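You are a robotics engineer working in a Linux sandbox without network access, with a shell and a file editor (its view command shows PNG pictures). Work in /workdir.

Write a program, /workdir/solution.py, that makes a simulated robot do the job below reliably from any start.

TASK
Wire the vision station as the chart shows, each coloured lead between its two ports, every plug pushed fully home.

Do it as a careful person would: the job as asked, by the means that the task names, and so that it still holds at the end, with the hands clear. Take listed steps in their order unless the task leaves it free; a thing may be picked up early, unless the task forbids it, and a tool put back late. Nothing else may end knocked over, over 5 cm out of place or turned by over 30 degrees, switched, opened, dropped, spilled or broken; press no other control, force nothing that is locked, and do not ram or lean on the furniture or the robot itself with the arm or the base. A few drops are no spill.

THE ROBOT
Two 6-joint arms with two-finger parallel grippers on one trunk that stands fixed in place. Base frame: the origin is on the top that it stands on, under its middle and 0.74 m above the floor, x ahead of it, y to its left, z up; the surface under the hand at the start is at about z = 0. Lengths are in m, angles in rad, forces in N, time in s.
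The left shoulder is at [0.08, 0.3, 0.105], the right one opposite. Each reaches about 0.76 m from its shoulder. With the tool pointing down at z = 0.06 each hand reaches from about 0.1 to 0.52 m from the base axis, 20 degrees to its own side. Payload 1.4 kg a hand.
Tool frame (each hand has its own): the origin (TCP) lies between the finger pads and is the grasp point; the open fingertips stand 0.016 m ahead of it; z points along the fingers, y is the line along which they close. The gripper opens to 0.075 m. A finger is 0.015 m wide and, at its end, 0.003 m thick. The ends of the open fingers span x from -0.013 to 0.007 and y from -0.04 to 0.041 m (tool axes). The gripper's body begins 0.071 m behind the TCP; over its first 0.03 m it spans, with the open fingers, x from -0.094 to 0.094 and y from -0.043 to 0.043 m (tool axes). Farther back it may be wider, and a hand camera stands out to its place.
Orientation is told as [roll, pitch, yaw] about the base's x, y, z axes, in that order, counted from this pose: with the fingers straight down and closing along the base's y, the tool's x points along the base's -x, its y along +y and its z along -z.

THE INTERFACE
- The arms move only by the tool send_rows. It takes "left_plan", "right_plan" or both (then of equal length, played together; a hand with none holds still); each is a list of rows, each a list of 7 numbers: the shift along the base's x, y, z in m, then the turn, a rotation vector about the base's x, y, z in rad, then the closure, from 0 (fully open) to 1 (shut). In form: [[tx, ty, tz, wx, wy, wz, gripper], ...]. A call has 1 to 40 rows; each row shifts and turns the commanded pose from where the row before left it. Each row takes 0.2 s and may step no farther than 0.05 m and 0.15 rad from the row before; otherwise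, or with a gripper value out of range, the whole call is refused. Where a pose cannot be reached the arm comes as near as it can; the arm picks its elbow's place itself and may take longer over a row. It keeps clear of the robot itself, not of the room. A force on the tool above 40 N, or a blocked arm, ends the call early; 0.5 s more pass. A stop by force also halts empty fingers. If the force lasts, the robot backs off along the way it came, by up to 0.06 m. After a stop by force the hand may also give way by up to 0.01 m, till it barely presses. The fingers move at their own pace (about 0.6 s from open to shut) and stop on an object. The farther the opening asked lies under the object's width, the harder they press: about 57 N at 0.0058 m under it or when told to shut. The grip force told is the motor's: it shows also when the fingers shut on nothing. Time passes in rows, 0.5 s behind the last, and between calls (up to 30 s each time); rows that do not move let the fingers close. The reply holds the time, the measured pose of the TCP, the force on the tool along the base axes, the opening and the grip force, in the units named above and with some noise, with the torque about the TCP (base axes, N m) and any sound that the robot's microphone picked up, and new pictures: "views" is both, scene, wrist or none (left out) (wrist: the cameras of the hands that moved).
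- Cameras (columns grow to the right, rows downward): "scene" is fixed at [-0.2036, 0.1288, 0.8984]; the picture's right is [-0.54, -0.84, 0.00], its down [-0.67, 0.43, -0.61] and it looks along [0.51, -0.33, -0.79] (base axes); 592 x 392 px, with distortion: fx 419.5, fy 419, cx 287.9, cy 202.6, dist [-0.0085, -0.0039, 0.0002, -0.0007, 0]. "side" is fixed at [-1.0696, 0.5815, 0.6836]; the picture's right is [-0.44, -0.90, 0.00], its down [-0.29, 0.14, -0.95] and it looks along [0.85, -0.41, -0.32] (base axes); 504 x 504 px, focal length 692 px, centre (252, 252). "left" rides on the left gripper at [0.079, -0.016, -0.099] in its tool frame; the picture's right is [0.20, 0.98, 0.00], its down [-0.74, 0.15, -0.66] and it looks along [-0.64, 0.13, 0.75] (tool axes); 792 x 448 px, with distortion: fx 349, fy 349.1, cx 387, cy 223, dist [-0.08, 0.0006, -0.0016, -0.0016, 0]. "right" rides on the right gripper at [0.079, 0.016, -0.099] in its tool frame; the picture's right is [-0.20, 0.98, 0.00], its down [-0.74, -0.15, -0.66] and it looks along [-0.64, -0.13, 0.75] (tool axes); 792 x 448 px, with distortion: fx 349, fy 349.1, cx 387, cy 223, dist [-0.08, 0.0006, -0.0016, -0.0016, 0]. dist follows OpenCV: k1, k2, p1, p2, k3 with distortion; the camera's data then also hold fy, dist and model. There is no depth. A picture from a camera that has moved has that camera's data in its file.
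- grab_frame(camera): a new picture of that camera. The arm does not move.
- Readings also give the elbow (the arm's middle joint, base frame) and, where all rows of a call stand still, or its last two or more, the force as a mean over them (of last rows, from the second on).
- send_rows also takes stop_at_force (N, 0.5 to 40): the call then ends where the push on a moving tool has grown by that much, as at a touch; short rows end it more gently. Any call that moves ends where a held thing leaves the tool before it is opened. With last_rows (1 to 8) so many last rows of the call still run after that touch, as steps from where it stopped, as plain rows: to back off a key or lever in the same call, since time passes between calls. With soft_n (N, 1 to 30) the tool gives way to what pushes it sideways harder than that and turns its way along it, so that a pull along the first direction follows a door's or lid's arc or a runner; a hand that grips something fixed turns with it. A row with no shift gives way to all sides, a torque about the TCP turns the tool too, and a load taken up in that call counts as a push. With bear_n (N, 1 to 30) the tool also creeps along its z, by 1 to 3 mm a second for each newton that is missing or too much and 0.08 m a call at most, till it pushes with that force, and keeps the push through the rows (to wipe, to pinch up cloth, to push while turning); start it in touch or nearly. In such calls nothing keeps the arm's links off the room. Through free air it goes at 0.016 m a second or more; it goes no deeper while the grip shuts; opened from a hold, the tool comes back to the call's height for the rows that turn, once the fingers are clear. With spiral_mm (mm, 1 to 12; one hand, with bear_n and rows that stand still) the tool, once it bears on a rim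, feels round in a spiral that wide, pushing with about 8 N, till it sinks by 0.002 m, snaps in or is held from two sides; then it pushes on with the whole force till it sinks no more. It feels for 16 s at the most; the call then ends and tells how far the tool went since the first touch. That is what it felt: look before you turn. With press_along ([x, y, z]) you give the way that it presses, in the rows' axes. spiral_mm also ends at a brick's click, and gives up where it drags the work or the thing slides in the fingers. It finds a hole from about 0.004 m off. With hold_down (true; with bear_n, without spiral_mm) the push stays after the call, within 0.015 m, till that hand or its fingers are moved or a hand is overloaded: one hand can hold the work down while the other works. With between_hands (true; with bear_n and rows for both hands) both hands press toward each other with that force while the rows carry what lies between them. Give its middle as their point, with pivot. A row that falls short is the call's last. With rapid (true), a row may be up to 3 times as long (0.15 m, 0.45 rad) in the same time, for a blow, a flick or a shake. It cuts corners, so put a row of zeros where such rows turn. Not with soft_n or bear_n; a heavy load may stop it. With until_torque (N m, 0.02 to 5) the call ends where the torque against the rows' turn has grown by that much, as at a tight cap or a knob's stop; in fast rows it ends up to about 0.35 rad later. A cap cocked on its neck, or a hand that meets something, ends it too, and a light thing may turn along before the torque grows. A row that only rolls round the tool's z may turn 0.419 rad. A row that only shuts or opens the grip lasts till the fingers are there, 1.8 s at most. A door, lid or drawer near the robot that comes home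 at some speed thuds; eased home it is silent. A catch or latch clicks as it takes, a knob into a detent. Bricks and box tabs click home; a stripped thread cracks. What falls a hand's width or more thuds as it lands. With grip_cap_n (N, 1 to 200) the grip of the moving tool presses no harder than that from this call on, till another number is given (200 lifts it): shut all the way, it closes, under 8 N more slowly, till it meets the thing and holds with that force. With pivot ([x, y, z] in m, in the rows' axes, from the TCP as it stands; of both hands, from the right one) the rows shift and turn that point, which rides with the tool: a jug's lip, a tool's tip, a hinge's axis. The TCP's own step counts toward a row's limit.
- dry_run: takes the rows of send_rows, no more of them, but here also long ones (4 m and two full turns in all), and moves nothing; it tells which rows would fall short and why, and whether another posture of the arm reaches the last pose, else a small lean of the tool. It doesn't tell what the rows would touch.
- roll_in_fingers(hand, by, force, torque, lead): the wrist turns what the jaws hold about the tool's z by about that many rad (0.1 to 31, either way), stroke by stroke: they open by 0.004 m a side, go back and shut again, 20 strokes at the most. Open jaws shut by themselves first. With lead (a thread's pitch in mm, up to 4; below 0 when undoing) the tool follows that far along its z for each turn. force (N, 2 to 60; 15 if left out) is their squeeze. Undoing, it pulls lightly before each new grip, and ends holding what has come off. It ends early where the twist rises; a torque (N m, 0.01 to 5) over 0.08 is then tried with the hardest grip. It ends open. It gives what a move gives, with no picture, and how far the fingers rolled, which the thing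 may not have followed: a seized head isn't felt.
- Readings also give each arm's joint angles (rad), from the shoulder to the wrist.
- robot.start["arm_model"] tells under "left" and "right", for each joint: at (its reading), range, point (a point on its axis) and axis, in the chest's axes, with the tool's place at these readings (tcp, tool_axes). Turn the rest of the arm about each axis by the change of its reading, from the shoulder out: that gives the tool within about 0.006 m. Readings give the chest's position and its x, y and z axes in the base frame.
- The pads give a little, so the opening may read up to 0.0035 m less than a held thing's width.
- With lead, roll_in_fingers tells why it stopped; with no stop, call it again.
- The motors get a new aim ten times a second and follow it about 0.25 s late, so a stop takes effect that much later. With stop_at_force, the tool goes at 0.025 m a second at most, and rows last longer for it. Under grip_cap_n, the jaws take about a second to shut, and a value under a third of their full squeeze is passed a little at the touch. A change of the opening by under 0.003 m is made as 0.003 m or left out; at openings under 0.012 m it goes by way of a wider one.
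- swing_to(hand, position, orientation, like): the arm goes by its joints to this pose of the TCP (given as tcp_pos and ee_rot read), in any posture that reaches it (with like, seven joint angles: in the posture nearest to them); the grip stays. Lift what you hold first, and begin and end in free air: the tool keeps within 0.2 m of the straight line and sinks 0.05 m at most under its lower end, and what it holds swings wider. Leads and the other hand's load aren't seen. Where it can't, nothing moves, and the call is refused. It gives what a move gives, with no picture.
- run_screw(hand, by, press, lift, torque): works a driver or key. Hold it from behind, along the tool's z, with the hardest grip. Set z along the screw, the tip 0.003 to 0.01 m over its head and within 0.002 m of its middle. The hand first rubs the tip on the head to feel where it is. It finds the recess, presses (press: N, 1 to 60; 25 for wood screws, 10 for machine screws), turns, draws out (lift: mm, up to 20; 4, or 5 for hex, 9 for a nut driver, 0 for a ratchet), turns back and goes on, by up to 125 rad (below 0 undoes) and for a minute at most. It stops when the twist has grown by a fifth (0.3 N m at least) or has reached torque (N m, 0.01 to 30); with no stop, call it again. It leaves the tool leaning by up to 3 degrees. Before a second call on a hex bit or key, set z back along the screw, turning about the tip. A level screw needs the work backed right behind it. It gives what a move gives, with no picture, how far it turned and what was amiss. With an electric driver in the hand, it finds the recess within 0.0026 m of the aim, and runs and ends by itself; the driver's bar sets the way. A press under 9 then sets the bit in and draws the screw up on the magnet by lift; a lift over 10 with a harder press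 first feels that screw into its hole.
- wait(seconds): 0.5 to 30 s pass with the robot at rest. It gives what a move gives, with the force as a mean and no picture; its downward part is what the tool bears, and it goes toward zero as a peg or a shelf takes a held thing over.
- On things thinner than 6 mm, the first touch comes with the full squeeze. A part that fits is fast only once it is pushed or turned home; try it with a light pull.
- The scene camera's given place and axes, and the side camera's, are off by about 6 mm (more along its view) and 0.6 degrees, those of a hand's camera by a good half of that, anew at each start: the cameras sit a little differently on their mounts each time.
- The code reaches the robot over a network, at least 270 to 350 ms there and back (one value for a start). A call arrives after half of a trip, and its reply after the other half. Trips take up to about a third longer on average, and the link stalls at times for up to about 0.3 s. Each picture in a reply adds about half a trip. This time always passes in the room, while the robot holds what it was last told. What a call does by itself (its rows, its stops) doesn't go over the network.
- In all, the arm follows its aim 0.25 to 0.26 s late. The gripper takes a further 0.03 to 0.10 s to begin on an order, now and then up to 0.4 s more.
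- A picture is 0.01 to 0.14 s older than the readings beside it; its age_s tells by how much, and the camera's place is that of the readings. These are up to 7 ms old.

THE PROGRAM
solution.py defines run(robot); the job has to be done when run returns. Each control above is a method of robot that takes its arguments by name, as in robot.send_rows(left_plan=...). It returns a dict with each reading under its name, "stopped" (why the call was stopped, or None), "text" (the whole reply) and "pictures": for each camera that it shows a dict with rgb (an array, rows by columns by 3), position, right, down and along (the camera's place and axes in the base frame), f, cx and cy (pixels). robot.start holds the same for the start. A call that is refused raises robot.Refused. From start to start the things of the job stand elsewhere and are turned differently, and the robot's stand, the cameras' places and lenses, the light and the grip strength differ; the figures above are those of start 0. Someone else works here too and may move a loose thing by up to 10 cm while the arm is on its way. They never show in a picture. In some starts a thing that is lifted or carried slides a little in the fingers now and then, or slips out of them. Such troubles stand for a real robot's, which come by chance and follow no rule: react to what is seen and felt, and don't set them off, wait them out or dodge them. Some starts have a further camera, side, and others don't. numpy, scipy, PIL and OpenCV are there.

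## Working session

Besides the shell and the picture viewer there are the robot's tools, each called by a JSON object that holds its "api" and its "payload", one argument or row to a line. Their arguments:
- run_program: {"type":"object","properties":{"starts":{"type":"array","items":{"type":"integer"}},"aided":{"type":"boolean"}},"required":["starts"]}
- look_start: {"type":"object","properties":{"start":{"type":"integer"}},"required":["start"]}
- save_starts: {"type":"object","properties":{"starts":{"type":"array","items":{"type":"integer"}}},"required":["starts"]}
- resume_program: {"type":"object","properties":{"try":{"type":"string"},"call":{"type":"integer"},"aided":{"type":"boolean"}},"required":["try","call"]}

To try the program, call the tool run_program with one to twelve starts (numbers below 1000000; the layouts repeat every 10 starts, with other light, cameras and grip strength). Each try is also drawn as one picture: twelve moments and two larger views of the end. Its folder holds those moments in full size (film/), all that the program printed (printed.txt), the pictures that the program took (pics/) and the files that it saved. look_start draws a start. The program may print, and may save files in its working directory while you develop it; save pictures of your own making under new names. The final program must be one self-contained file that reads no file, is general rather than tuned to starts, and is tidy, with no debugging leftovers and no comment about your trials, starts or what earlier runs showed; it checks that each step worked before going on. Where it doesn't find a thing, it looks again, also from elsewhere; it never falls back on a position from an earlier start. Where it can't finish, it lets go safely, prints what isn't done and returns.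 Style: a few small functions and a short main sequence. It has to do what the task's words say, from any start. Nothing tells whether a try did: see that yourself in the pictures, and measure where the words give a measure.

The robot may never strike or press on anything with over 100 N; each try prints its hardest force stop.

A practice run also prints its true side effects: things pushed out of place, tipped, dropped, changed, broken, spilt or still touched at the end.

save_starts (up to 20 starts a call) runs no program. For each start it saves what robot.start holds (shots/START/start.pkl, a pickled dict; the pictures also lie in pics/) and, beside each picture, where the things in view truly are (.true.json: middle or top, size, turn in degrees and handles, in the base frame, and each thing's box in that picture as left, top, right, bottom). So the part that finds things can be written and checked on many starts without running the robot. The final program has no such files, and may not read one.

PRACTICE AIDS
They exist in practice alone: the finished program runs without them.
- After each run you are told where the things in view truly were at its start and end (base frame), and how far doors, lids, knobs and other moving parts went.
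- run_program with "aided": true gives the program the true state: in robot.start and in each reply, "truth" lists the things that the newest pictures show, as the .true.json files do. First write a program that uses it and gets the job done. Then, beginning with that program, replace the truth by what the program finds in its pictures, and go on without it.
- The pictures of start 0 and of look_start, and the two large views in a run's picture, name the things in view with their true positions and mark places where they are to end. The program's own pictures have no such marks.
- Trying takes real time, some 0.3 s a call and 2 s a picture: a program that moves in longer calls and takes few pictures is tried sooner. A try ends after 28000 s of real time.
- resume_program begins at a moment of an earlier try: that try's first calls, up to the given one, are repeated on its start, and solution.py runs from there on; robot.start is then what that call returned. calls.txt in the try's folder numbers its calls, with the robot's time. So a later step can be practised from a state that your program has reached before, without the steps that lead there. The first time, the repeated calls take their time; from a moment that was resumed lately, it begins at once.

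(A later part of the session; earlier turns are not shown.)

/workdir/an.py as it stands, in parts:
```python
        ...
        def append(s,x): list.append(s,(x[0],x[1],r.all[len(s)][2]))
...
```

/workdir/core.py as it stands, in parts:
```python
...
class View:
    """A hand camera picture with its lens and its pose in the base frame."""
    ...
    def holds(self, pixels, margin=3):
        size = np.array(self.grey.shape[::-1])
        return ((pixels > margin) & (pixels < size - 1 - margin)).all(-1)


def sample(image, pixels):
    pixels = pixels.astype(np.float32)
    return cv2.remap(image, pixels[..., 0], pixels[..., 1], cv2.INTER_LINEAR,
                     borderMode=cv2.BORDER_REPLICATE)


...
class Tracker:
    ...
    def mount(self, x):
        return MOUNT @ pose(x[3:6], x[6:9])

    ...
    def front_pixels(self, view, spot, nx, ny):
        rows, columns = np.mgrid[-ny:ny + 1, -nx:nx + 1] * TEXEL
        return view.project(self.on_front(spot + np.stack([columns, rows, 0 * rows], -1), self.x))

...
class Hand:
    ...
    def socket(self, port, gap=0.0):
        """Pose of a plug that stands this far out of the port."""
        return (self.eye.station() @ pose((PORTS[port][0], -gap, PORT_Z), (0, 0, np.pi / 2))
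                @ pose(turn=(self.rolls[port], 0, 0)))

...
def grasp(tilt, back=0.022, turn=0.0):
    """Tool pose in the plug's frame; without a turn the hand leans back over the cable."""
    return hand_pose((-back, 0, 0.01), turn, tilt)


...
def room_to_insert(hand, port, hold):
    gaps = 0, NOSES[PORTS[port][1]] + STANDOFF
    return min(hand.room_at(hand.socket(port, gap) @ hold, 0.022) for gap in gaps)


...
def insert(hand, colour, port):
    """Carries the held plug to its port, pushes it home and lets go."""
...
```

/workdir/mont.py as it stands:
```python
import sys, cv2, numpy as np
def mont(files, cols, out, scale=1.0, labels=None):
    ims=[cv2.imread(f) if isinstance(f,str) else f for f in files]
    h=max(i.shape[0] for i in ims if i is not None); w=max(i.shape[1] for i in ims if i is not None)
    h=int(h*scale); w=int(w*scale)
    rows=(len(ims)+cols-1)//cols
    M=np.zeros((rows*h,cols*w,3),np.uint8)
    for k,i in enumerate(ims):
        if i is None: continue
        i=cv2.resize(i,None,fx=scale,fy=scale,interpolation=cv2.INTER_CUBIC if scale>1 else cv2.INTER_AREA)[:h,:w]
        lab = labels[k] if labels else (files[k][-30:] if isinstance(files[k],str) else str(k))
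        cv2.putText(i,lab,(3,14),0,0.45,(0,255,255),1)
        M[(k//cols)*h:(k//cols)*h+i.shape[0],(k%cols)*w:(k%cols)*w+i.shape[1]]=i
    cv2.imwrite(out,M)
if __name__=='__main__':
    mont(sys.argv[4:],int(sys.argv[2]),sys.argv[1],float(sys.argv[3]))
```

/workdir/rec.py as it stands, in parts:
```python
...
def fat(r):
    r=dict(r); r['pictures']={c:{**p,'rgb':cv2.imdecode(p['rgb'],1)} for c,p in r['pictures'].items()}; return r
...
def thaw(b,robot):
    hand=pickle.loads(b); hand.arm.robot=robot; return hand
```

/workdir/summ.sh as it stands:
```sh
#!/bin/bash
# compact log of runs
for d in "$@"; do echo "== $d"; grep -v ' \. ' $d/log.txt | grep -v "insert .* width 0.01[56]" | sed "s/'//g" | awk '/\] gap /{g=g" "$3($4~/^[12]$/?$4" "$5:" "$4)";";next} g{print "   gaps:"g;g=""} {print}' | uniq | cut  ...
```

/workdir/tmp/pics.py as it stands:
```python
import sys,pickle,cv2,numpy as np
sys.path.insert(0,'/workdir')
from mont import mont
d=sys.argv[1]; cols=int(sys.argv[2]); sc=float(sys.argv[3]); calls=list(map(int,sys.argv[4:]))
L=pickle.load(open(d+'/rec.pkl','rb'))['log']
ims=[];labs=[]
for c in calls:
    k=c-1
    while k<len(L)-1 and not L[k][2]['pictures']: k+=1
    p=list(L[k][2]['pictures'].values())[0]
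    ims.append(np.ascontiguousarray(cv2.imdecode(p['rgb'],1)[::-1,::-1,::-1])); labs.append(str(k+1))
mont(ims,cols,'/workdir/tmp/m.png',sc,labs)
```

{"api": "run_program", "payload": {
  "starts": [1,4,5,9],
  "aided": true
}}

```text
start 1: the program ran to its end; ended at 611 s after 464 calls; force stops 0; side effects: none; picture: runs/018_start1/film.png
truly, at the start (base frame, m): green lead middle [0.226, -0.182, 0.004]; green plug middle [0.343, -0.169, 0.008], turned -34.0 degrees; green plug middle [0.21, -0.08, 0.008], turned -34.0 degrees; red lead middle [0.138, 0.053, 0.004]; red plug middle [0.24, 0.107, 0.008], turned -13.0 degrees; red plug middle [0.084, 0.142, 0.008], turned -13.0 degrees; yellow lead middle [0.678, -0.394, 0.004]; yellow plug middle [0.785, -0.369, 0.008], turned -30.0 degrees; blue lead middle [0.344, -0.324, 0.004]; blue plug middle [0.29, -0.229, 0.008], turned -17.0 degrees; blue plug middle [0.443, -0.276, 0.008], turned -17.0 degrees; wiring chart middle [0.529, 0.027, 0.191], turned -49.0 degrees; leaflet middle [0.821, 0.284, 0.133], turned 135.0 degrees
truly, at the end (base frame, m): green lead middle [0.273, -0.123, 0.032]; green plug middle [0.387, -0.127, 0.042], turned -45.0 degrees; green plug middle [0.285, -0.026, 0.042], turned -45.0 degrees; red lead middle [0.226, -0.028, 0.019]; red plug middle [0.211, 0.047, 0.008], turned 63.0 degrees; red plug middle [0.231, 0.026, 0.042], turned -45.0 degrees; yellow lead middle [0.687, -0.392, 0.004]; yellow plug middle [0.801, -0.354, 0.008], turned -33.0 degrees; blue lead middle [0.406, -0.258, 0.033]; blue plug middle [0.409, -0.153, 0.042], turned -45.0 degrees; blue plug middle [0.51, -0.254, 0.042], turned -44.0 degrees; wiring chart middle [0.529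, 0.027, 0.191], turned -49.0 degrees; leaflet middle [0.821, 0.284, 0.133], turned 135.0 degrees
['Not done: red lead to OUT 2, yellow lead to IN 1, yellow lead to SENSOR'] troubles 2 cpu 55

start 4: the program ran to its end; ended at 1572 s after 1401 calls; force stops 0; side effects: none; picture: runs/018_start4/film.png
truly, at the start (base frame, m): green lead middle [0.16, -0.081, 0.005]; green plug middle [0.265, -0.115, 0.008], turned -61.0 degrees; green plug middle [0.189, 0.026, 0.008], turned -62.0 degrees; red lead middle [0.016, 0.11, 0.004]; red plug middle [0.124, 0.125, 0.008], turned -35.0 degrees; red plug middle [-0.007, 0.217, 0.008], turned -35.0 degrees; yellow lead middle [0.43, -0.411, 0.004]; yellow plug middle [0.445, -0.303, 0.008], turned -55.0 degrees; yellow plug middle [0.538, -0.433, 0.008], turned -55.0 degrees; blue lead middle [0.224, -0.148, 0.004]; blue plug middle [0.248, -0.042, 0.008], turned -60.0 degrees; blue plug middle [0.329, -0.18, 0.008], turned -60.0 degrees; wiring chart middle [0.514, 0.083, 0.191], turned -39.0 degrees; leaflet middle [0.75, 0.354, 0.133], turned 135.0 degrees
truly, at the end (base frame, m): green lead middle [0.222, -0.068, 0.032]; green plug middle [0.316, -0.057, 0.042], turned -43.0 degrees; green plug middle [0.215, 0.044, 0.042], turned -44.0 degrees; red lead middle [0.167, -0.077, 0.02]; red plug middle [0.29, -0.034, 0.042], turned -45.0 degrees; red plug middle [0.09, 0.007, 0.008], turned -4.0 degrees; yellow lead middle [0.39, -0.222, 0.03]; yellow plug middle [0.362, -0.107, 0.041], turned -43.0 degrees; yellow plug middle [0.493, -0.236, 0.042], turned -44.0 degrees; blue lead middle [0.329, -0.163, 0.032]; blue plug middle [0.338, -0.081, 0.042], turned -47.0 degrees; blue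 plug middle [0.439, -0.183, 0.042], turned -46.0 degrees; wiring chart middle [0.514, 0.083, 0.191], turned -39.0 degrees; leaflet middle [0.75, 0.354, 0.133], turned 135.0 degrees
['Not done: red lead to LIGHT'] troubles 10 cpu 80

start 5: the program ran to its end; ended at 1137 s after 1028 calls; force stops 0; side effects: none; picture: runs/018_start5/film.png
truly, at the start (base frame, m): green lead middle [0.148, -0.064, 0.005]; green plug middle [0.259, -0.059, 0.008], turned -43.0 degrees; green plug middle [0.14, 0.044, 0.008], turned -44.0 degrees; red lead middle [0.109, 0.015, 0.004]; red plug middle [0.217, 0.0, 0.008], turned -50.0 degrees; red plug middle [0.116, 0.124, 0.008], turned -51.0 degrees; yellow lead middle [0.619, -0.356, 0.004]; yellow plug middle [0.572, -0.257, 0.008], turned -22.0 degrees; yellow plug middle [0.721, -0.316, 0.008], turned -22.0 degrees; blue lead middle [0.321, -0.268, 0.004]; blue plug middle [0.307, -0.16, 0.008], turned -40.0 degrees; blue plug middle [0.43, -0.262, 0.008], turned -40.0 degrees; wiring chart middle [0.533, 0.083, 0.191], turned -52.0 degrees
truly, at the end (base frame, m): green lead middle [0.209, -0.061, 0.033]; green plug middle [0.316, -0.056, 0.042], turned -45.0 degrees; green plug middle [0.214, 0.045, 0.042], turned -46.0 degrees; red lead middle [0.176, -0.037, 0.016]; red plug middle [0.29, -0.033, 0.042], turned -46.0 degrees; red plug middle [0.145, 0.075, 0.008], turned -27.0 degrees; yellow lead middle [0.377, -0.219, 0.035]; yellow plug middle [0.363, -0.106, 0.042], turned -45.0 degrees; yellow plug middle [0.493, -0.236, 0.042], turned -45.0 degrees; blue lead middle [0.335, -0.186, 0.031]; blue plug middle [0.338, -0.082, 0.042], turned -45.0 degrees; blue plug middle [0.439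, -0.183, 0.042], turned -44.0 degrees; wiring chart middle [0.533, 0.083, 0.191], turned -52.0 degrees
['Not done: red lead to LIGHT'] troubles 4 cpu 59

start 9: the program ran to its end; ended at 556 s after 438 calls; force stops 0; side effects: none; picture: runs/018_start9/film.png
truly, at the start (base frame, m): green lead middle [0.234, -0.172, 0.004]; green plug middle [0.343, -0.153, 0.008], turned -34.0 degrees; green plug middle [0.21, -0.064, 0.008], turned -34.0 degrees; red lead middle [0.187, -0.066, 0.004]; red plug middle [0.296, -0.055, 0.008], turned -37.0 degrees; red plug middle [0.168, 0.042, 0.008], turned -37.0 degrees; yellow lead middle [0.445, -0.524, 0.004]; yellow plug middle [0.392, -0.428, 0.008], turned -18.0 degrees; yellow plug middle [0.544, -0.478, 0.008], turned -18.0 degrees; blue lead middle [0.366, -0.315, 0.004]; blue plug middle [0.392, -0.21, 0.008], turned -61.0 degrees; blue plug middle [0.469, -0.35, 0.008], turned -61.0 degrees; wiring chart middle [0.543, 0.051, 0.191], turned -45.0 degrees; leaflet middle [0.821, 0.284, 0.133], turned 135.0 degrees
truly, at the end (base frame, m): green lead middle [0.281, -0.133, 0.033]; green plug middle [0.387, -0.127, 0.042], turned -45.0 degrees; green plug middle [0.285, -0.026, 0.042], turned -44.0 degrees; red lead middle [0.247, -0.088, 0.031]; red plug middle [0.36, -0.104, 0.042], turned -46.0 degrees; red plug middle [0.231, 0.025, 0.041], turned -44.0 degrees; yellow lead middle [0.448, -0.29, 0.037]; yellow plug middle [0.433, -0.177, 0.042], turned -44.0 degrees; yellow plug middle [0.563, -0.307, 0.043], turned -45.0 degrees; blue lead middle [0.406, -0.257, 0.032]; blue plug middle [0.409, -0.152, 0.042], turned -45.0 degrees; blue plug middle [0.51, -0.254, 0.042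], turned -44.0 degrees; wiring chart middle [0.543, 0.051, 0.191], turned -45.0 degrees; leaflet middle [0.821, 0.284, 0.133], turned 135.0 degrees
['All four leads are plugged in.'] troubles 0 cpu 33
```

```bash
cd /workdir; ./summ.sh runs/018_start1 | grep -v "PUSH.*True" | head -60 | cut -c1-100; ./summ.sh runs/018_start5 | grep -v "PUSH.*True" | head -50 | cut -c1-112
```

```text
== runs/018_start1
[17] search green [CAMERA, LAN] (-180 -90 6 y13) (-19 -57 6 y10) 333 others 3
[19]  pick (-19 -57 6 y10) tilt 0.65 back 22 turn -0.0
[59] search green [CAMERA] (-181 -89 6 y24) 150 others 1
[61]  pick (-181 -89 6 y24) tilt 0.65 back 22 turn -0.0
[111] search blue [USB, BEACON] (-29 -159 6 y39) (124 -63 6 y27) 649 others 1
[113]  pick (124 -63 6 y27) tilt 0.75 back 22 turn -0.0
[153] search blue [USB] (-34 -157 6 y61) 336 others 1
[155]  pick (-34 -157 6 y61) tilt 0.65 back 22 turn -0.0
[210] search red [LIGHT, OUT 2] (-435 -23 6 y33) 914 others 1
[212]  pick (-435 -23 6 y33) tilt 0.48 back 26 turn 0.3
[258] search red [OUT 2] (-266 -29 6 y-149) 810 others 1
[258]  > bring_plug
[258]  > tow
[270] search yellow [IN 1, SENSOR] (439 115 6 y9) 837 others 0
[270]  > bring_plug
[270]  > tow
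[275]   cable grip (327 -22 16 y-78)
[278] !! advance yellow: the fingers did not close on it
   gaps: IN1 inf; SENSOR inf;
[298] search yellow [IN 1, SENSOR] (443 128 6 y10) 838 others 0
[298]  > bring_plug
[298]  > tow
[304]   cable grip (353 -29 16 y-60)
[307] !! advance yellow: the fingers did not close on it
   gaps: IN1 inf; SENSOR inf;
[327] search yellow [IN 1, SENSOR] (442 139 6 y8) 792 others 0
[327]  > bring_plug
[327]  > tow
[336] search red [OUT 2] (-266 -29 6 y-149) 832 others 1
[336]  > bring_plug
[336]  > tow
[348] search yellow [IN 1, SENSOR] (442 139 6 y7) 795 others 0
[348]  > bring_plug
[348]  > tow
   gaps: LIGHT -0.5; CAMERA 0.9; OUT2 inf; LAN -0.4; USB 0.1; IN1 inf; BEACON 0.2; SENSOR inf;
[381] search red [OUT 2] (-281 -3 6 y30) 798 others 1
[381]  > bring_plug
[381]  > tow
[393] search yellow [IN 1, SENSOR] (442 139 6 y7) 795 others 0
[393]  > bring_plug
[393]  > tow
   gaps: LIGHT -0.4; CAMERA 0.9; OUT2 inf; LAN -0.9; USB -0.2; IN1 inf; BEACON 0.5; SENSOR inf;
[426] search red [OUT 2] (-265 -29 7 y-149) 773 others 1
[426]  > bring_plug
[426]  > tow
[438] search yellow [IN 1, SENSOR] (442 138 6 y7) 803 others 0
[438]  > bring_plug
[438]  > tow
   gaps: LIGHT -0.6; CAMERA 1.1; OUT2 inf; LAN -0.5; USB -0.2; IN1 inf; BEACON 0.9; SENSOR inf;
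[464] !! Not done: red lead to OUT 2, yellow lead to IN 1, yellow lead to SENSOR
== runs/018_start5
[14] roll LIGHT 0.5
[20] search green [CAMERA, LAN] (-214 -53 6 y2) (-55 -40 6 y2) 705 others 6
[22]  pick (-55 -40 6 y2) tilt 0.65 back 22 turn -0.0
[64] search green [CAMERA] (-216 -50 6 y26) 280 others 2
[67] search blue [USB, BEACON] (48 -76 6 y5) (210 -61 6 y5) 578 others 3
[69]  pick (48 -76 6 y5) tilt 0.65 back 22 turn -0.0
[107] search blue [BEACON] (210 -58 6 y-26) (601 76 9 y0) 151 others 1
[109]  pick (210 -58 6 y-26) tilt 0.75 back 22 turn -0.0
[149] search red [LIGHT, OUT 2] (-125 -26 6 y-6) (-287 -9 6 y-7) 386 others 1
[151]  pick (-125 -26 6 y-6) tilt 0.65 back 22 turn -0.0
[193] search red [LIGHT] (-246 -18 6 y21) 481 others 1
[195]  pick (-246 -18 6 y21) tilt 0.6 back 22 turn -0.0
[264]   PUSH LIGHT False aimed (-8.3 -1.0 0.2) end (-4.9 2.3 1.4) steps 25 light 19 Fmax 10 
[321]   PUSH LIGHT False aimed (-7.1 -0.6 -0.5) end (-3.4 3.1 2.5) steps 25 light 21 Fmax 12 
[378]   PUSH LIGHT False aimed (-8.8 -2.0 0.4) end (-8.6 1.4 -0.6) steps 25 light 14 Fmax 13 
[379] !! advance red: the plug does not go in
[380]   lay down (-237 -41 18 y20)
   gaps: LIGHT inf;
[391] search red [LIGHT] (-243 -20 6 y20) 447 others 1
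[394] search yellow [IN 1, SENSOR] (304 44 6 y24) (456 108 6 y22) 208 others 1
[396]  pick (304 44 6 y24) tilt 0.65 back 22 turn -0.0
[439] search yellow [SENSOR] (248 -56 6 y-28) 109 others 0
[441]  pick (248 -56 6 y-28) tilt 0.65 back 22 turn -0.0
[488] search green [CAMERA] (-204 -39 6 y21) 273 others 1
[490]  pick (-204 -39 6 y21) tilt 0.65 back 22 turn -0.0
[532] search red [LIGHT] (-243 -19 6 y20) 519 others 0
[534]  pick (-243 -19 6 y20) tilt 0.6 back 22 turn -0.0
[605]   PUSH LIGHT False aimed (-8.3 -0.4 -0.1) end (-4.4 3.8 0.9) steps 25 light 16 Fmax 13 
[662]   PUSH LIGHT False aimed (-4.9 2.6 1.8) end (-4.5 2.7 2.0) steps 25 light 24 Fmax 6 
[719]   PUSH LIGHT False aimed (-7.7 -2.3 -0.7) end (-4.2 0.8 1.5) steps 25 light 18 Fmax 9 
[720] !! advance red: the plug does not go in
[721]   lay down (-235 -42 18 y19)
   gaps: LIGHT inf;
[732] search red [LIGHT] (-240 -23 6 y19) 415 others 0
[734]  pick (-240 -23 6 y19) tilt 0.6 back 22 turn -0.0
[805]   PUSH LIGHT False aimed (-7.9 -1.0 -0.4) end (-3.7 1.6 1.0) steps 25 light 10 Fmax 15 
[862]   PUSH LIGHT False aimed (-12.8 -1.8 -0.7) end (-7.3 1.4 1.3) steps 25 light 22 Fmax 7 
[919]   PUSH LIGHT False aimed (-7.6 0.7 0.7) end (-4.8 4.1 1.4) steps 25 light 23 Fmax 7 
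[920] !! advance red: the plug does not go in
[921]   lay down (-232 -45 18 y18)
   gaps: LIGHT inf;
[932] search red [LIGHT] (-238 -26 7 y19) 399 others 0
[932]  > bring_plug
[934]  pick (-238 -26 7 y19) tilt 0.3 back 22 turn -0.0
[940] !! advance red: something is in the way
   gaps: LIGHT inf;
[948] search red [LIGHT] (-238 -25 6 y18) 386 others 0
[948]  > bring_plug
[948]  > tow
```

```bash
cd /workdir && sed -n '/^\[195\]/,/^\[264\]   PUSH/p' runs/018_start5/log.txt | cut -c1-118; python3 tmp/pics.py runs/018_start5 2 0.9 209 216 232 260
```

```text
[195]  pick (-246 -18 6 y21) tilt 0.6 back 22 turn -0.0
[203]  insert LIGHT width 0.0162
[204]   . held True (3.5 0.4 1.3 -1.1 -3.7 0.2) seen 5
[207]   . held True (2.5 0.8 1.5 -0.9 -3.1 0.7) seen 9
[211]   . held True (1.9 0.8 1.7 -1.0 -2.9 0.5) seen 0
[213]   . held True (1.9 0.9 1.6 -1.1 -2.8 0.6) seen 0
[216]     . cmd (2.0 0.0 0.0) F (-0.3 0.5 1.1) at (-7.5 -1.3 1.2 -0.1 -0.0 -0.2)  0 
[218]     . cmd (3.0 0.5 -0.5) F (-3.5 0.8 -0.2) at (-6.2 -0.2 1.4 -0.0 -0.4 -0.2)  0 
[220]     . cmd (6.0 0.3 -0.2) F (-7.9 -0.2 -0.6) at (-5.9 -1.2 1.5 0.0 -0.5 -0.2)  0 
[222]     . cmd (4.0 0.7 -0.8) F (-4.3 -1.2 0.8) at (-6.1 -0.5 1.3 0.1 -0.3 -0.3)  0 
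[224]     . cmd (7.0 0.3 -0.4) F (-8.2 0.5 -1.0) at (-5.8 -0.7 1.7 0.1 -0.5 -0.2)  0 
[226]     . cmd (4.0 0.6 -1.0) F (-4.3 -2.0 -0.0) at (-5.8 0.2 1.6 0.0 -0.2 0.2)  0 
[228]     . cmd (4.0 0.5 -1.7) F (-2.8 -1.1 0.5) at (-5.8 0.3 1.6 0.2 -0.2 0.2)  0 
[230]     . cmd (4.0 0.4 -2.4) F (-4.7 -2.0 0.4) at (-5.7 0.3 1.6 0.2 -0.3 0.2)  0 
[232]     . cmd (4.0 0.3 -3.1) F (-4.0 0.6 1.3) at (-5.7 0.5 1.5 0.2 -0.3 0.2)  0 
[234]     . cmd (4.0 0.1 -3.8) F (-4.1 -0.6 1.5) at (-5.6 0.5 1.3 0.2 -0.2 0.2)  0 
[236]     . cmd (7.0 0.0 -1.9) F (-7.4 -0.0 0.5) at (-5.0 -0.6 1.6 -0.1 -0.3 -0.0)  0 
[238]     . cmd (4.0 0.3 -2.5) F (-2.9 -0.8 -0.2) at (-5.6 0.7 1.2 0.2 -0.2 0.2)  0 
[240]     . cmd (7.0 0.1 -1.3) F (-8.1 -1.2 -0.6) at (-4.9 0.2 1.6 0.1 -0.2 -0.1)  0 
[242]     . cmd (4.0 0.0 -2.0) F (-2.7 -0.2 -0.1) at (-4.9 0.6 1.4 0.0 -0.2 0.0)  0 
[244]     . cmd (7.0 0.0 -1.0) F (-9.8 -1.0 0.3) at (-4.4 0.2 1.6 0.0 -0.3 -0.1)  0 
[246]     . cmd (4.0 -0.1 -1.7) F (-2.9 -0.8 0.4) at (-4.2 0.5 1.5 0.2 -0.6 0.2)  0 
[248]     . cmd (4.0 -0.3 -2.3) F (-5.6 0.1 -0.7) at (-4.2 0.6 1.5 0.3 -0.5 0.3)  0 
[250]     . cmd (4.0 -0.6 -3.0) F (-5.7 -0.1 1.9) at (-4.4 0.7 1.5 0.1 -0.4 0.1)  0 
[252]     . cmd (4.0 -0.9 -3.6) F (-3.3 1.3 0.7) at (-4.2 0.8 1.6 0.1 -0.4 0.1)  0 
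[254]     . cmd (4.0 -1.2 -4.3) F (-5.7 0.2 1.7) at (-4.4 0.8 1.5 -0.0 -0.2 0.0)  0 
[256]     . cmd (4.0 -1.5 -4.9) F (-5.0 1.4 2.9) at (-4.2 1.1 1.1 0.0 -0.4 0.2)  0 
[258]     . cmd (7.0 -0.8 -2.4) F (-7.7 0.4 1.1) at (-3.9 0.2 1.7 0.1 -0.4 -0.1)  0 
[260]     . cmd (4.0 -0.9 -3.1) F (-3.8 0.3 1.2) at (-4.4 1.2 1.4 0.0 -0.3 0.1)  0 
[262]     . cmd (4.0 -1.3 -3.7) F (-3.5 1.6 2.1) at (-4.4 1.3 1.4 0.1 -0.2 0.1)  0 
[264]     . cmd (0.0 0.0 0.0) F (1.6 1.2 -0.2) at (-4.9 2.3 1.4 0.3 -0.2 0.3)  0 
[264]   PUSH LIGHT False aimed (-8.3 -1.0 0.2) end (-4.9 2.3 1.4) steps 25 light 19 Fmax 10 
```

View /workdir/tmp/m.png

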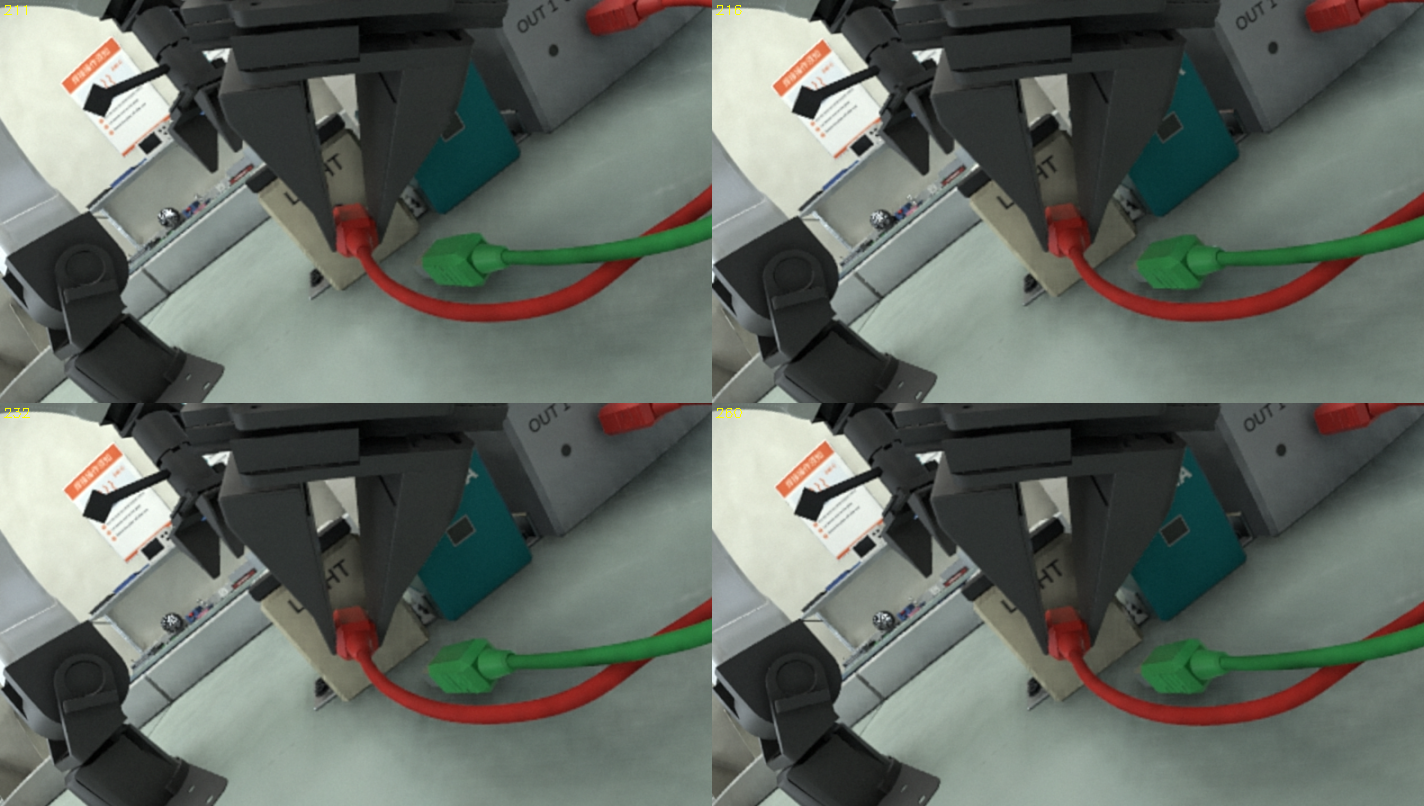

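```bash
cd /workdir && cat > tmp/a17.py <<'EOF'
import sys; sys.path.insert(0,'/workdir')
from an import *
import pickle
for d in ('018_start4','018_start5'):
    S=pickle.load(open(f'runs/{d}/snaps.pkl','rb')); h=rec.thaw(S[min(S)],None); print(d,h.eye.x[:3])
    for roll in (0,0.15,0.25,0.35):
        h.rolls['LIGHT']=roll
        print(roll,*[np.round([room_to_insert(h,'LIGHT',grasp(tilt,back))*1e3 for tilt in np.arange(0.35,0.71,0.05)]).astype(int) for back in (0.022,0.026)])
EOF
python3 tmp/a17.py; ./summ.sh runs/018_start4 | grep -v "PUSH.*True" | sed -n 11,44p | cut -c1-112; python3 tmp/pics.py runs/018_start1 3 0.62 210 213 220 252 255 258 262 270 378
```

```text
018_start4 [ 0.3352 -0.0646 -0.7919]
0 [ -2  -1   1  -3  -7 -10 -11 -12] [  1   3   0  -5 -10 -13 -14 -15]
0.15 [-3 -2  0  2 -1 -5 -6 -8] [  0   2   4   1  -4  -7  -9 -11]
0.25 [-3 -2  0  2  3 -1 -3 -5] [ 0  2  4  5  1 -3 -5 -8]
0.35 [-3 -2  0  2  4  3  0 -2] [-1  1  3  5  5  1 -2 -4]
018_start5 [ 0.3346 -0.058  -0.7776]
0 [ -2  -1   1  -4  -8 -11 -12 -14] [  1   3  -1  -6 -11 -14 -15 -16]
0.15 [ -3  -2   0   2  -3  -6  -8 -10] [  0   2   4   0  -5  -9 -11 -12]
0.25 [-3 -2  0  2  1 -2 -5 -7] [ 0  2  4  4 -1 -5 -7 -9]
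0.35 [-3 -2  0  2  4  2 -1 -4] [-1  1  3  5  3 -1 -4 -6]
[143]  > tow
[146] search red [LIGHT, OUT 2] (-286 -3 6 y10) (-447 -32 6 y10) 453 others 0
[148]  pick (-286 -3 6 y10) tilt 0.48 back 26 turn 0.3
[186] search red [LIGHT] (-260 -79 6 y40) 166 others 0
[188]  pick (-260 -79 6 y40) tilt 0.6 back 26 turn -0.0
[257]   PUSH LIGHT False aimed (-7.2 0.3 0.4) end (-2.6 1.3 1.6) steps 25 light 17 Fmax 12 
[314]   PUSH LIGHT False aimed (-7.9 -0.6 -1.1) end (-3.2 3.3 1.6) steps 25 light 23 Fmax 9 
[369]   PUSH LIGHT False aimed (-8.8 -2.9 -0.3) end (-4.6 2.2 1.8) steps 25 light 25 Fmax 7 
[370] !! advance red: the plug does not go in
[371]   lay down (-242 -100 18 y39)
   gaps: LIGHT inf;
[382] search red [LIGHT] (-258 -82 6 y39) 179 others 0
[384]  pick (-258 -82 6 y39) tilt 0.6 back 26 turn -0.0
[453]   PUSH LIGHT False aimed (-6.4 0.6 -0.5) end (-3.8 2.2 1.1) steps 25 light 17 Fmax 12 
[510]   PUSH LIGHT False aimed (-7.4 -0.8 -0.6) end (-3.8 1.8 1.8) steps 25 light 22 Fmax 7 
[567]   PUSH LIGHT False aimed (-6.8 1.4 -0.3) end (-5.8 2.9 1.0) steps 25 light 18 Fmax 18 
[568] !! advance red: the plug does not go in
[569]   lay down (-241 -103 18 y39)
   gaps: LIGHT inf;
[580] search red [LIGHT] (-259 -84 6 y40) 161 others 0
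[580]  > bring_plug
[582]  pick (-259 -84 6 y40) tilt 0.3 back 22 turn -0.0
[590]   lay down (-225 -59 19 y29)
[598] search red [LIGHT] (-235 -41 6 y21) 215 others 0
[600]  pick (-235 -41 6 y21) tilt 0.6 back 26 turn -0.0
[671]   PUSH LIGHT False aimed (-7.6 1.1 -1.0) end (-3.6 1.3 1.1) steps 25 light 14 Fmax 11 
[728]   PUSH LIGHT False aimed (-7.0 0.7 0.8) end (-4.1 1.9 1.7) steps 25 light 22 Fmax 9 
[785]   PUSH LIGHT False aimed (-6.7 0.6 -0.2) end (-4.5 3.3 1.1) steps 25 light 19 Fmax 12 
[786] !! advance red: the plug does not go in
[787]   lay down (-225 -66 18 y21)
   gaps: LIGHT inf;
[798] search red [LIGHT] (-233 -44 6 y20) 208 others 0
[800]  pick (-233 -44 6 y20) tilt 0.6 back 26 turn -0.0
[871]   PUSH LIGHT False aimed (-7.8 -0.2 -0.7) end (-3.9 1.6 0.9) steps 25 light 17 Fmax 11 
```

View /workdir/tmp/m.png

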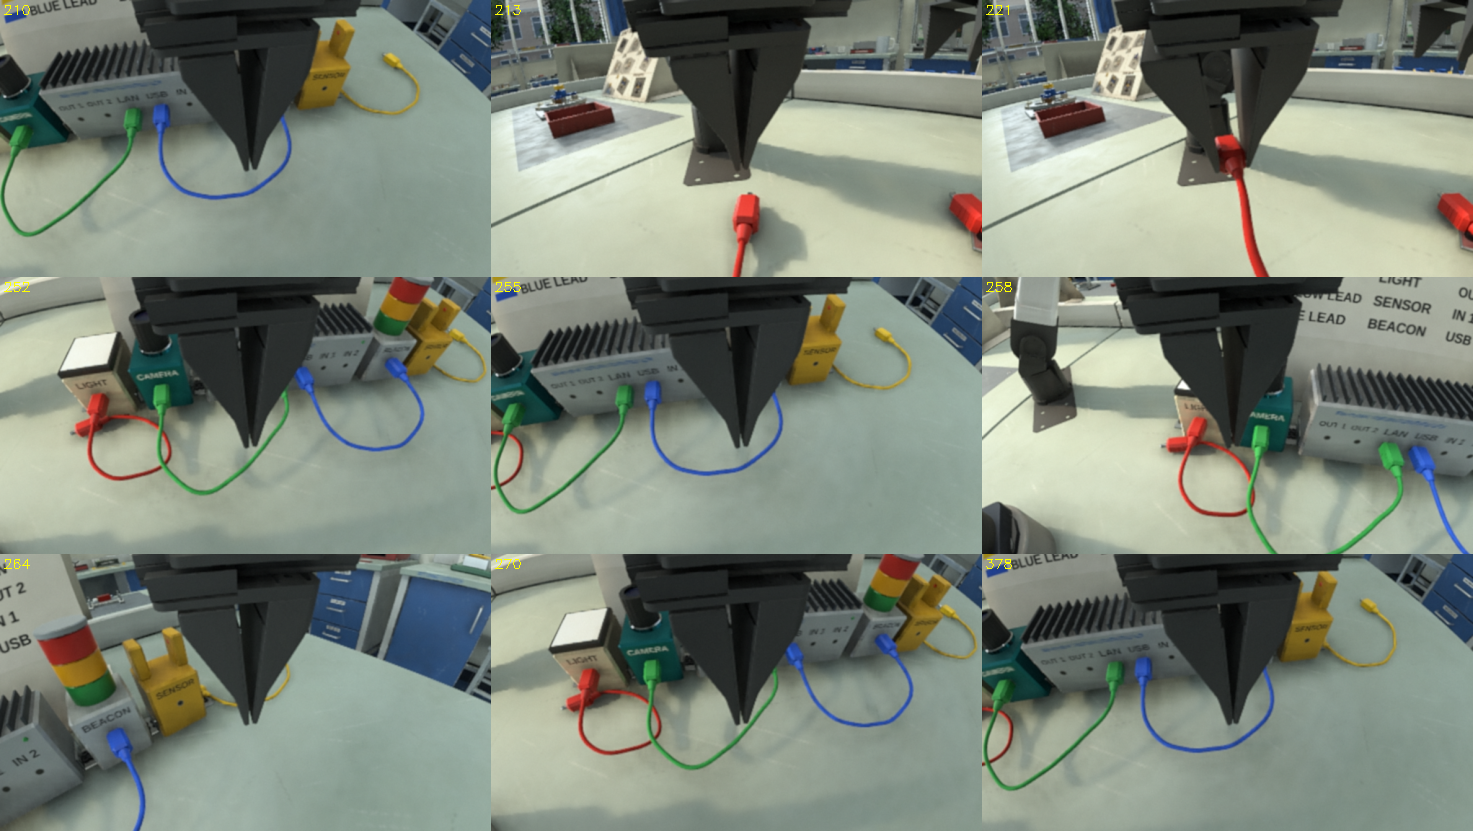

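```bash
cd /workdir && cat > tmp/a21.py <<'EOF'
import sys; sys.path.insert(0,'/workdir')
from an import *
import pickle
d='runs/018_start5'
S=pickle.load(open(f'{d}/snaps.pkl','rb')); h=rec.thaw(S[203],None)
L=pickle.load(open(d+'/rec.pkl','rb'))['log']
v=View(rec.fat(L[215][2])['pictures']['right'],np.eye(4))
finger=(v.grey<75)&(v.saturation<0.25); finger[:,:200]=0; finger[:,560:]=0; finger[:150]=0
spots=np.array([s for s,_ in h.eye.marks])
for roll in (0,0.15,0.25,0.35,0.5):
    out=[]
    for tilt in (0.4,0.45,0.5,0.55,0.65):
        h.rolls['LIGHT']=roll; v.T=h.socket('LIGHT',0.008)@grasp(tilt,0.024)@h.eye.mount(h.eye.x); n=0
        for spot,t in h.eye.marks:
            ny,nx=np.array(t.shape)//2; g=h.eye.front_pixels(v,spot,nx,ny)
            if v.holds(g).all() and not sample(finger.astype(np.float32),g).any() and not(spot[2]==0 and spot[0] in (-0.2358,-0.16,-0.051,-0.017,0.017)): n+=1
        out.append(n)
    print(roll,out)
print(len(spots),np.round(spots[spots[:,0]<-0.1]*[1e3,1e3,1]).tolist())
L=pickle.load(open('runs/018_start1/rec.pkl','rb'))['log']
for k in list(range(270,279))+list(range(303,308)):
    n,kw,r=L[k]
    if n=='send_rows': print(k+1,r['right_tcp_pos'],r['right_ee_rot'],r['right_width'],r['right_wrist_force'])
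EOF
python3 tmp/a21.py; grep -h "seen" runs/017_start4/printed.txt | sed -n '/\[33[5-9]\]\|\[34[0-5]\]/p'
```

```text
0 [13, 14, 15, 15, 15]
0.15 [10, 12, 12, 12, 15]
0.25 [8, 9, 10, 11, 15]
0.35 [3, 4, 4, 5, 8]
0.5 [1, 1, 1, 1, 2]
40 [[-236.0, 0.0, 0.0], [-160.0, 0.0, 0.0], [-249.0, 21.0, 1.0], [-236.0, 21.0, 1.0], [-223.0, 21.0, 1.0], [-173.0, 21.0, 1.0], [-160.0, 21.0, 1.0], [-147.0, 21.0, 1.0]]
272 [0.6242, -0.3773, 0.08] [0.045, -0.625, -0.63] 0.0023 [0.0, 0.3, 1.2]
273 [0.6237, -0.3773, 0.036] [0.04, -0.615, -0.621] 0.0023 [-4.3, -0.1, -0.9]
274 [0.6244, -0.3774, 0.0443] [0.04, -0.623, -0.628] 0.0023 [3.6, -0.2, 0.9]
275 [0.6248, -0.3777, 0.0459] [0.042, -0.627, -0.63] 0.0323 [3.7, 0.0, -0.1]
276 [0.625, -0.3776, 0.0271] [0.051, -0.623, -0.628] 0.0323 [2.3, 0.8, 0.3]
277 [0.6249, -0.3753, 0.0222] [0.045, -0.629, -0.627] 0.0323 [2.8, 0.1, 5.0]
278 [0.6246, -0.376, 0.0222] [0.044, -0.63, -0.629] 0.001 [2.0, -0.6, -0.3]
279 [0.6263, -0.3752, 0.0225] [0.051, -0.634, -0.63] 0.026 [2.0, 0.3, -0.1]
304 [0.6324, -0.4008, 0.0394] [0.031, -0.611, -0.295] 0.0318 [4.1, -1.5, -0.4]
305 [0.6394, -0.4002, 0.0366] [0.028, -0.642, -0.292] 0.0318 [0.3, -0.3, 1.8]
306 [0.6374, -0.4024, 0.0228] [0.033, -0.637, -0.297] 0.0318 [3.6, 0.2, 3.0]
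307 [0.6369, -0.4031, 0.0226] [0.026, -0.637, -0.295] 0.0008 [-1.7, 0.7, -0.1]
308 [0.6387, -0.3969, 0.0231] [0.059, -0.637, -0.3] 0.0257 [0.1, 0.9, 3.2]
[337]   . held True (4.3 0.3 5.8 -0.7 -14.1 -0.4) seen 9
[340]   . held True (4.5 0.5 6.0 -0.8 -14.9 0.1) seen 14
[344]   . held True (4.3 0.4 6.0 -0.4 -15.2 -0.1) seen 12
```

```bash
cd /workdir && ./summ.sh runs/018_start4 | sed -n 2,16p | cut -c1-112; grep -h "PUSH.*True" runs/018_*/log.txt | cut -c8-120 | sed 's/ True aimed//; s/steps//; s/light/l/' ; grep -h "HEARD" runs/018_*/log.txt | head; ./summ.sh runs/018_start9 | tail -3
```

```text
[14] roll LIGHT 0.5
[17] search green [CAMERA, LAN] (-5 -76 6 y-17) (-162 -30 6 y-17) 560 others 3
[19]  pick (-5 -76 6 y-17) tilt 0.65 back 22 turn -0.0
[54]   PUSH LAN True aimed (-10.2 -0.3 -0.4) end (2.3 0.1 -0.2) steps 7 light 2 Fmax 15 snap
[59] search green [CAMERA] (-162 -28 6 y-4) 252 others 3
[61]  pick (-162 -28 6 y-4) tilt 0.65 back 22 turn -0.0
[96]   PUSH CAMERA True aimed (-10.1 1.2 -1.3) end (1.0 0.3 0.2) steps 7 light 2 Fmax 16 snap
[101] search blue [USB, BEACON] (84 -75 6 y-14) (-73 -35 6 y-14) 540 others 2
[103]  pick (-73 -35 6 y-14) tilt 0.65 back 22 turn -0.0
[138]   PUSH USB True aimed (-7.3 0.0 0.2) end (1.0 -0.1 0.1) steps 7 light 2 Fmax 20 snap
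[143] search blue [BEACON] (612 84 7 y-19) 108 others 2
[143]  > bring_plug
[143]  > tow
[146] search red [LIGHT, OUT 2] (-286 -3 6 y10) (-447 -32 6 y10) 453 others 0
[148]  pick (-286 -3 6 y10) tilt 0.48 back 26 turn 0.3
PUSH LAN (-10.3 1.2 -0.8) end (0.9 -0.0 -0.2)  8 l 2 Fmax 23 snap
 PUSH CAMERA (-12.7 -1.0 -2.6) end (0.3 0.2 0.2)  9 l 5 Fmax 16 snap
 PUSH BEACON (-9.2 -0.3 -0.6) end (-1.3 -0.2 0.3)  7 l 2 Fmax 16 snap
 PUSH USB (-9.5 -0.2 -2.6) end (1.0 -0.5 0.2)  11 l 6 Fmax 22 snap
 PUSH LIGHT (-7.2 -0.7 -0.6) end (1.5 -0.2 -0.1)  7 l 3 Fmax 17 snap
PUSH LAN (-10.2 -0.3 -0.4) end (2.3 0.1 -0.2)  7 l 2 Fmax 15 snap
PUSH CAMERA (-10.1 1.2 -1.3) end (1.0 0.3 0.2)  7 l 2 Fmax 16 snap
 PUSH USB (-7.3 0.0 0.2) end (1.0 -0.1 0.1)  7 l 2 Fmax 20 snap
 PUSH OUT 2 (-8.1 0.6 -1.2) end (2.0 -0.2 -0.4)  7 l 3 Fmax 14 snap
  PUSH IN 1 (-7.4 -1.0 -1.0) end (0.5 -0.0 -0.0)  7 l 2 Fmax 15 snap
  PUSH SENSOR (-7.3 -1.8 0.7) end (0.8 0.1 0.1)  7 l 3 Fmax 16 snap
  PUSH BEACON (-7.2 1.7 -1.8) end (0.3 -0.0 0.1)  7 l 2 Fmax 18 snap
PUSH LAN (-9.4 -0.2 0.1) end (1.3 0.1 -0.0)  8 l 2 Fmax 23 
 PUSH USB (-7.6 0.1 0.0) end (1.7 -0.2 -0.0)  7 l 2 Fmax 17 snap
 PUSH BEACON (-7.3 -0.6 -0.1) end (-0.1 -0.3 0.3)  7 l 2 Fmax 15 snap
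 PUSH OUT 2 (-9.1 0.2 -0.7) end (-0.3 0.2 0.0)  9 l 4 Fmax 20 snap
 PUSH IN 1 (-6.7 0.7 -0.4) end (1.6 -0.0 -0.0)  8 l 2 Fmax 22 snap
 PUSH SENSOR (-8.0 -0.3 1.0) end (1.7 0.5 -0.0)  10 l 6 Fmax 15 snap
 PUSH CAMERA (-10.9 1.4 -1.3) end (0.6 0.3 0.1)  9 l 6 Fmax 11 snap
PUSH LAN (-9.2 1.0 -0.3) end (0.8 0.0 -0.2)  6 l 2 Fmax 17 snap
 PUSH USB (-6.9 0.4 -0.1) end (0.7 -0.1 0.2)  7 l 2 Fmax 19 snap
 PUSH BEACON (-8.2 -1.0 0.4) end (0.6 -0.4 0.2)  9 l 4 Fmax 20 snap
 PUSH OUT 2 (-7.3 1.9 -0.1) end (-0.4 0.2 0.1)  6 l 2 Fmax 14 snap
 PUSH LIGHT (-8.3 0.3 0.2) end (-1.5 0.3 0.1)  10 l 4 Fmax 12 snap
 PUSH IN 1 (-8.0 -0.5 0.4) end (1.0 0.0 0.1)  9 l 3 Fmax 21 snap
 PUSH SENSOR (-7.2 -0.9 3.0) end (-0.8 0.2 0.6)  7 l 4 Fmax 15 snap
 PUSH CAMERA (-9.7 1.0 -0.1) end (0.3 0.3 0.4)  8 l 2 Fmax 23 snap
[410]   PUSH CAMERA True aimed (-9.7 1.0 -0.1) end (0.3 0.3 0.4) steps 8 light 2 Fmax 23 snap
   gaps: LIGHT 2.2; CAMERA 0.4; OUT2 0.6; LAN -0.7; USB -0.0; IN1 -0.3; BEACON 0.2; SENSOR 0.1;
[438] !! All four leads are plugged in.
```

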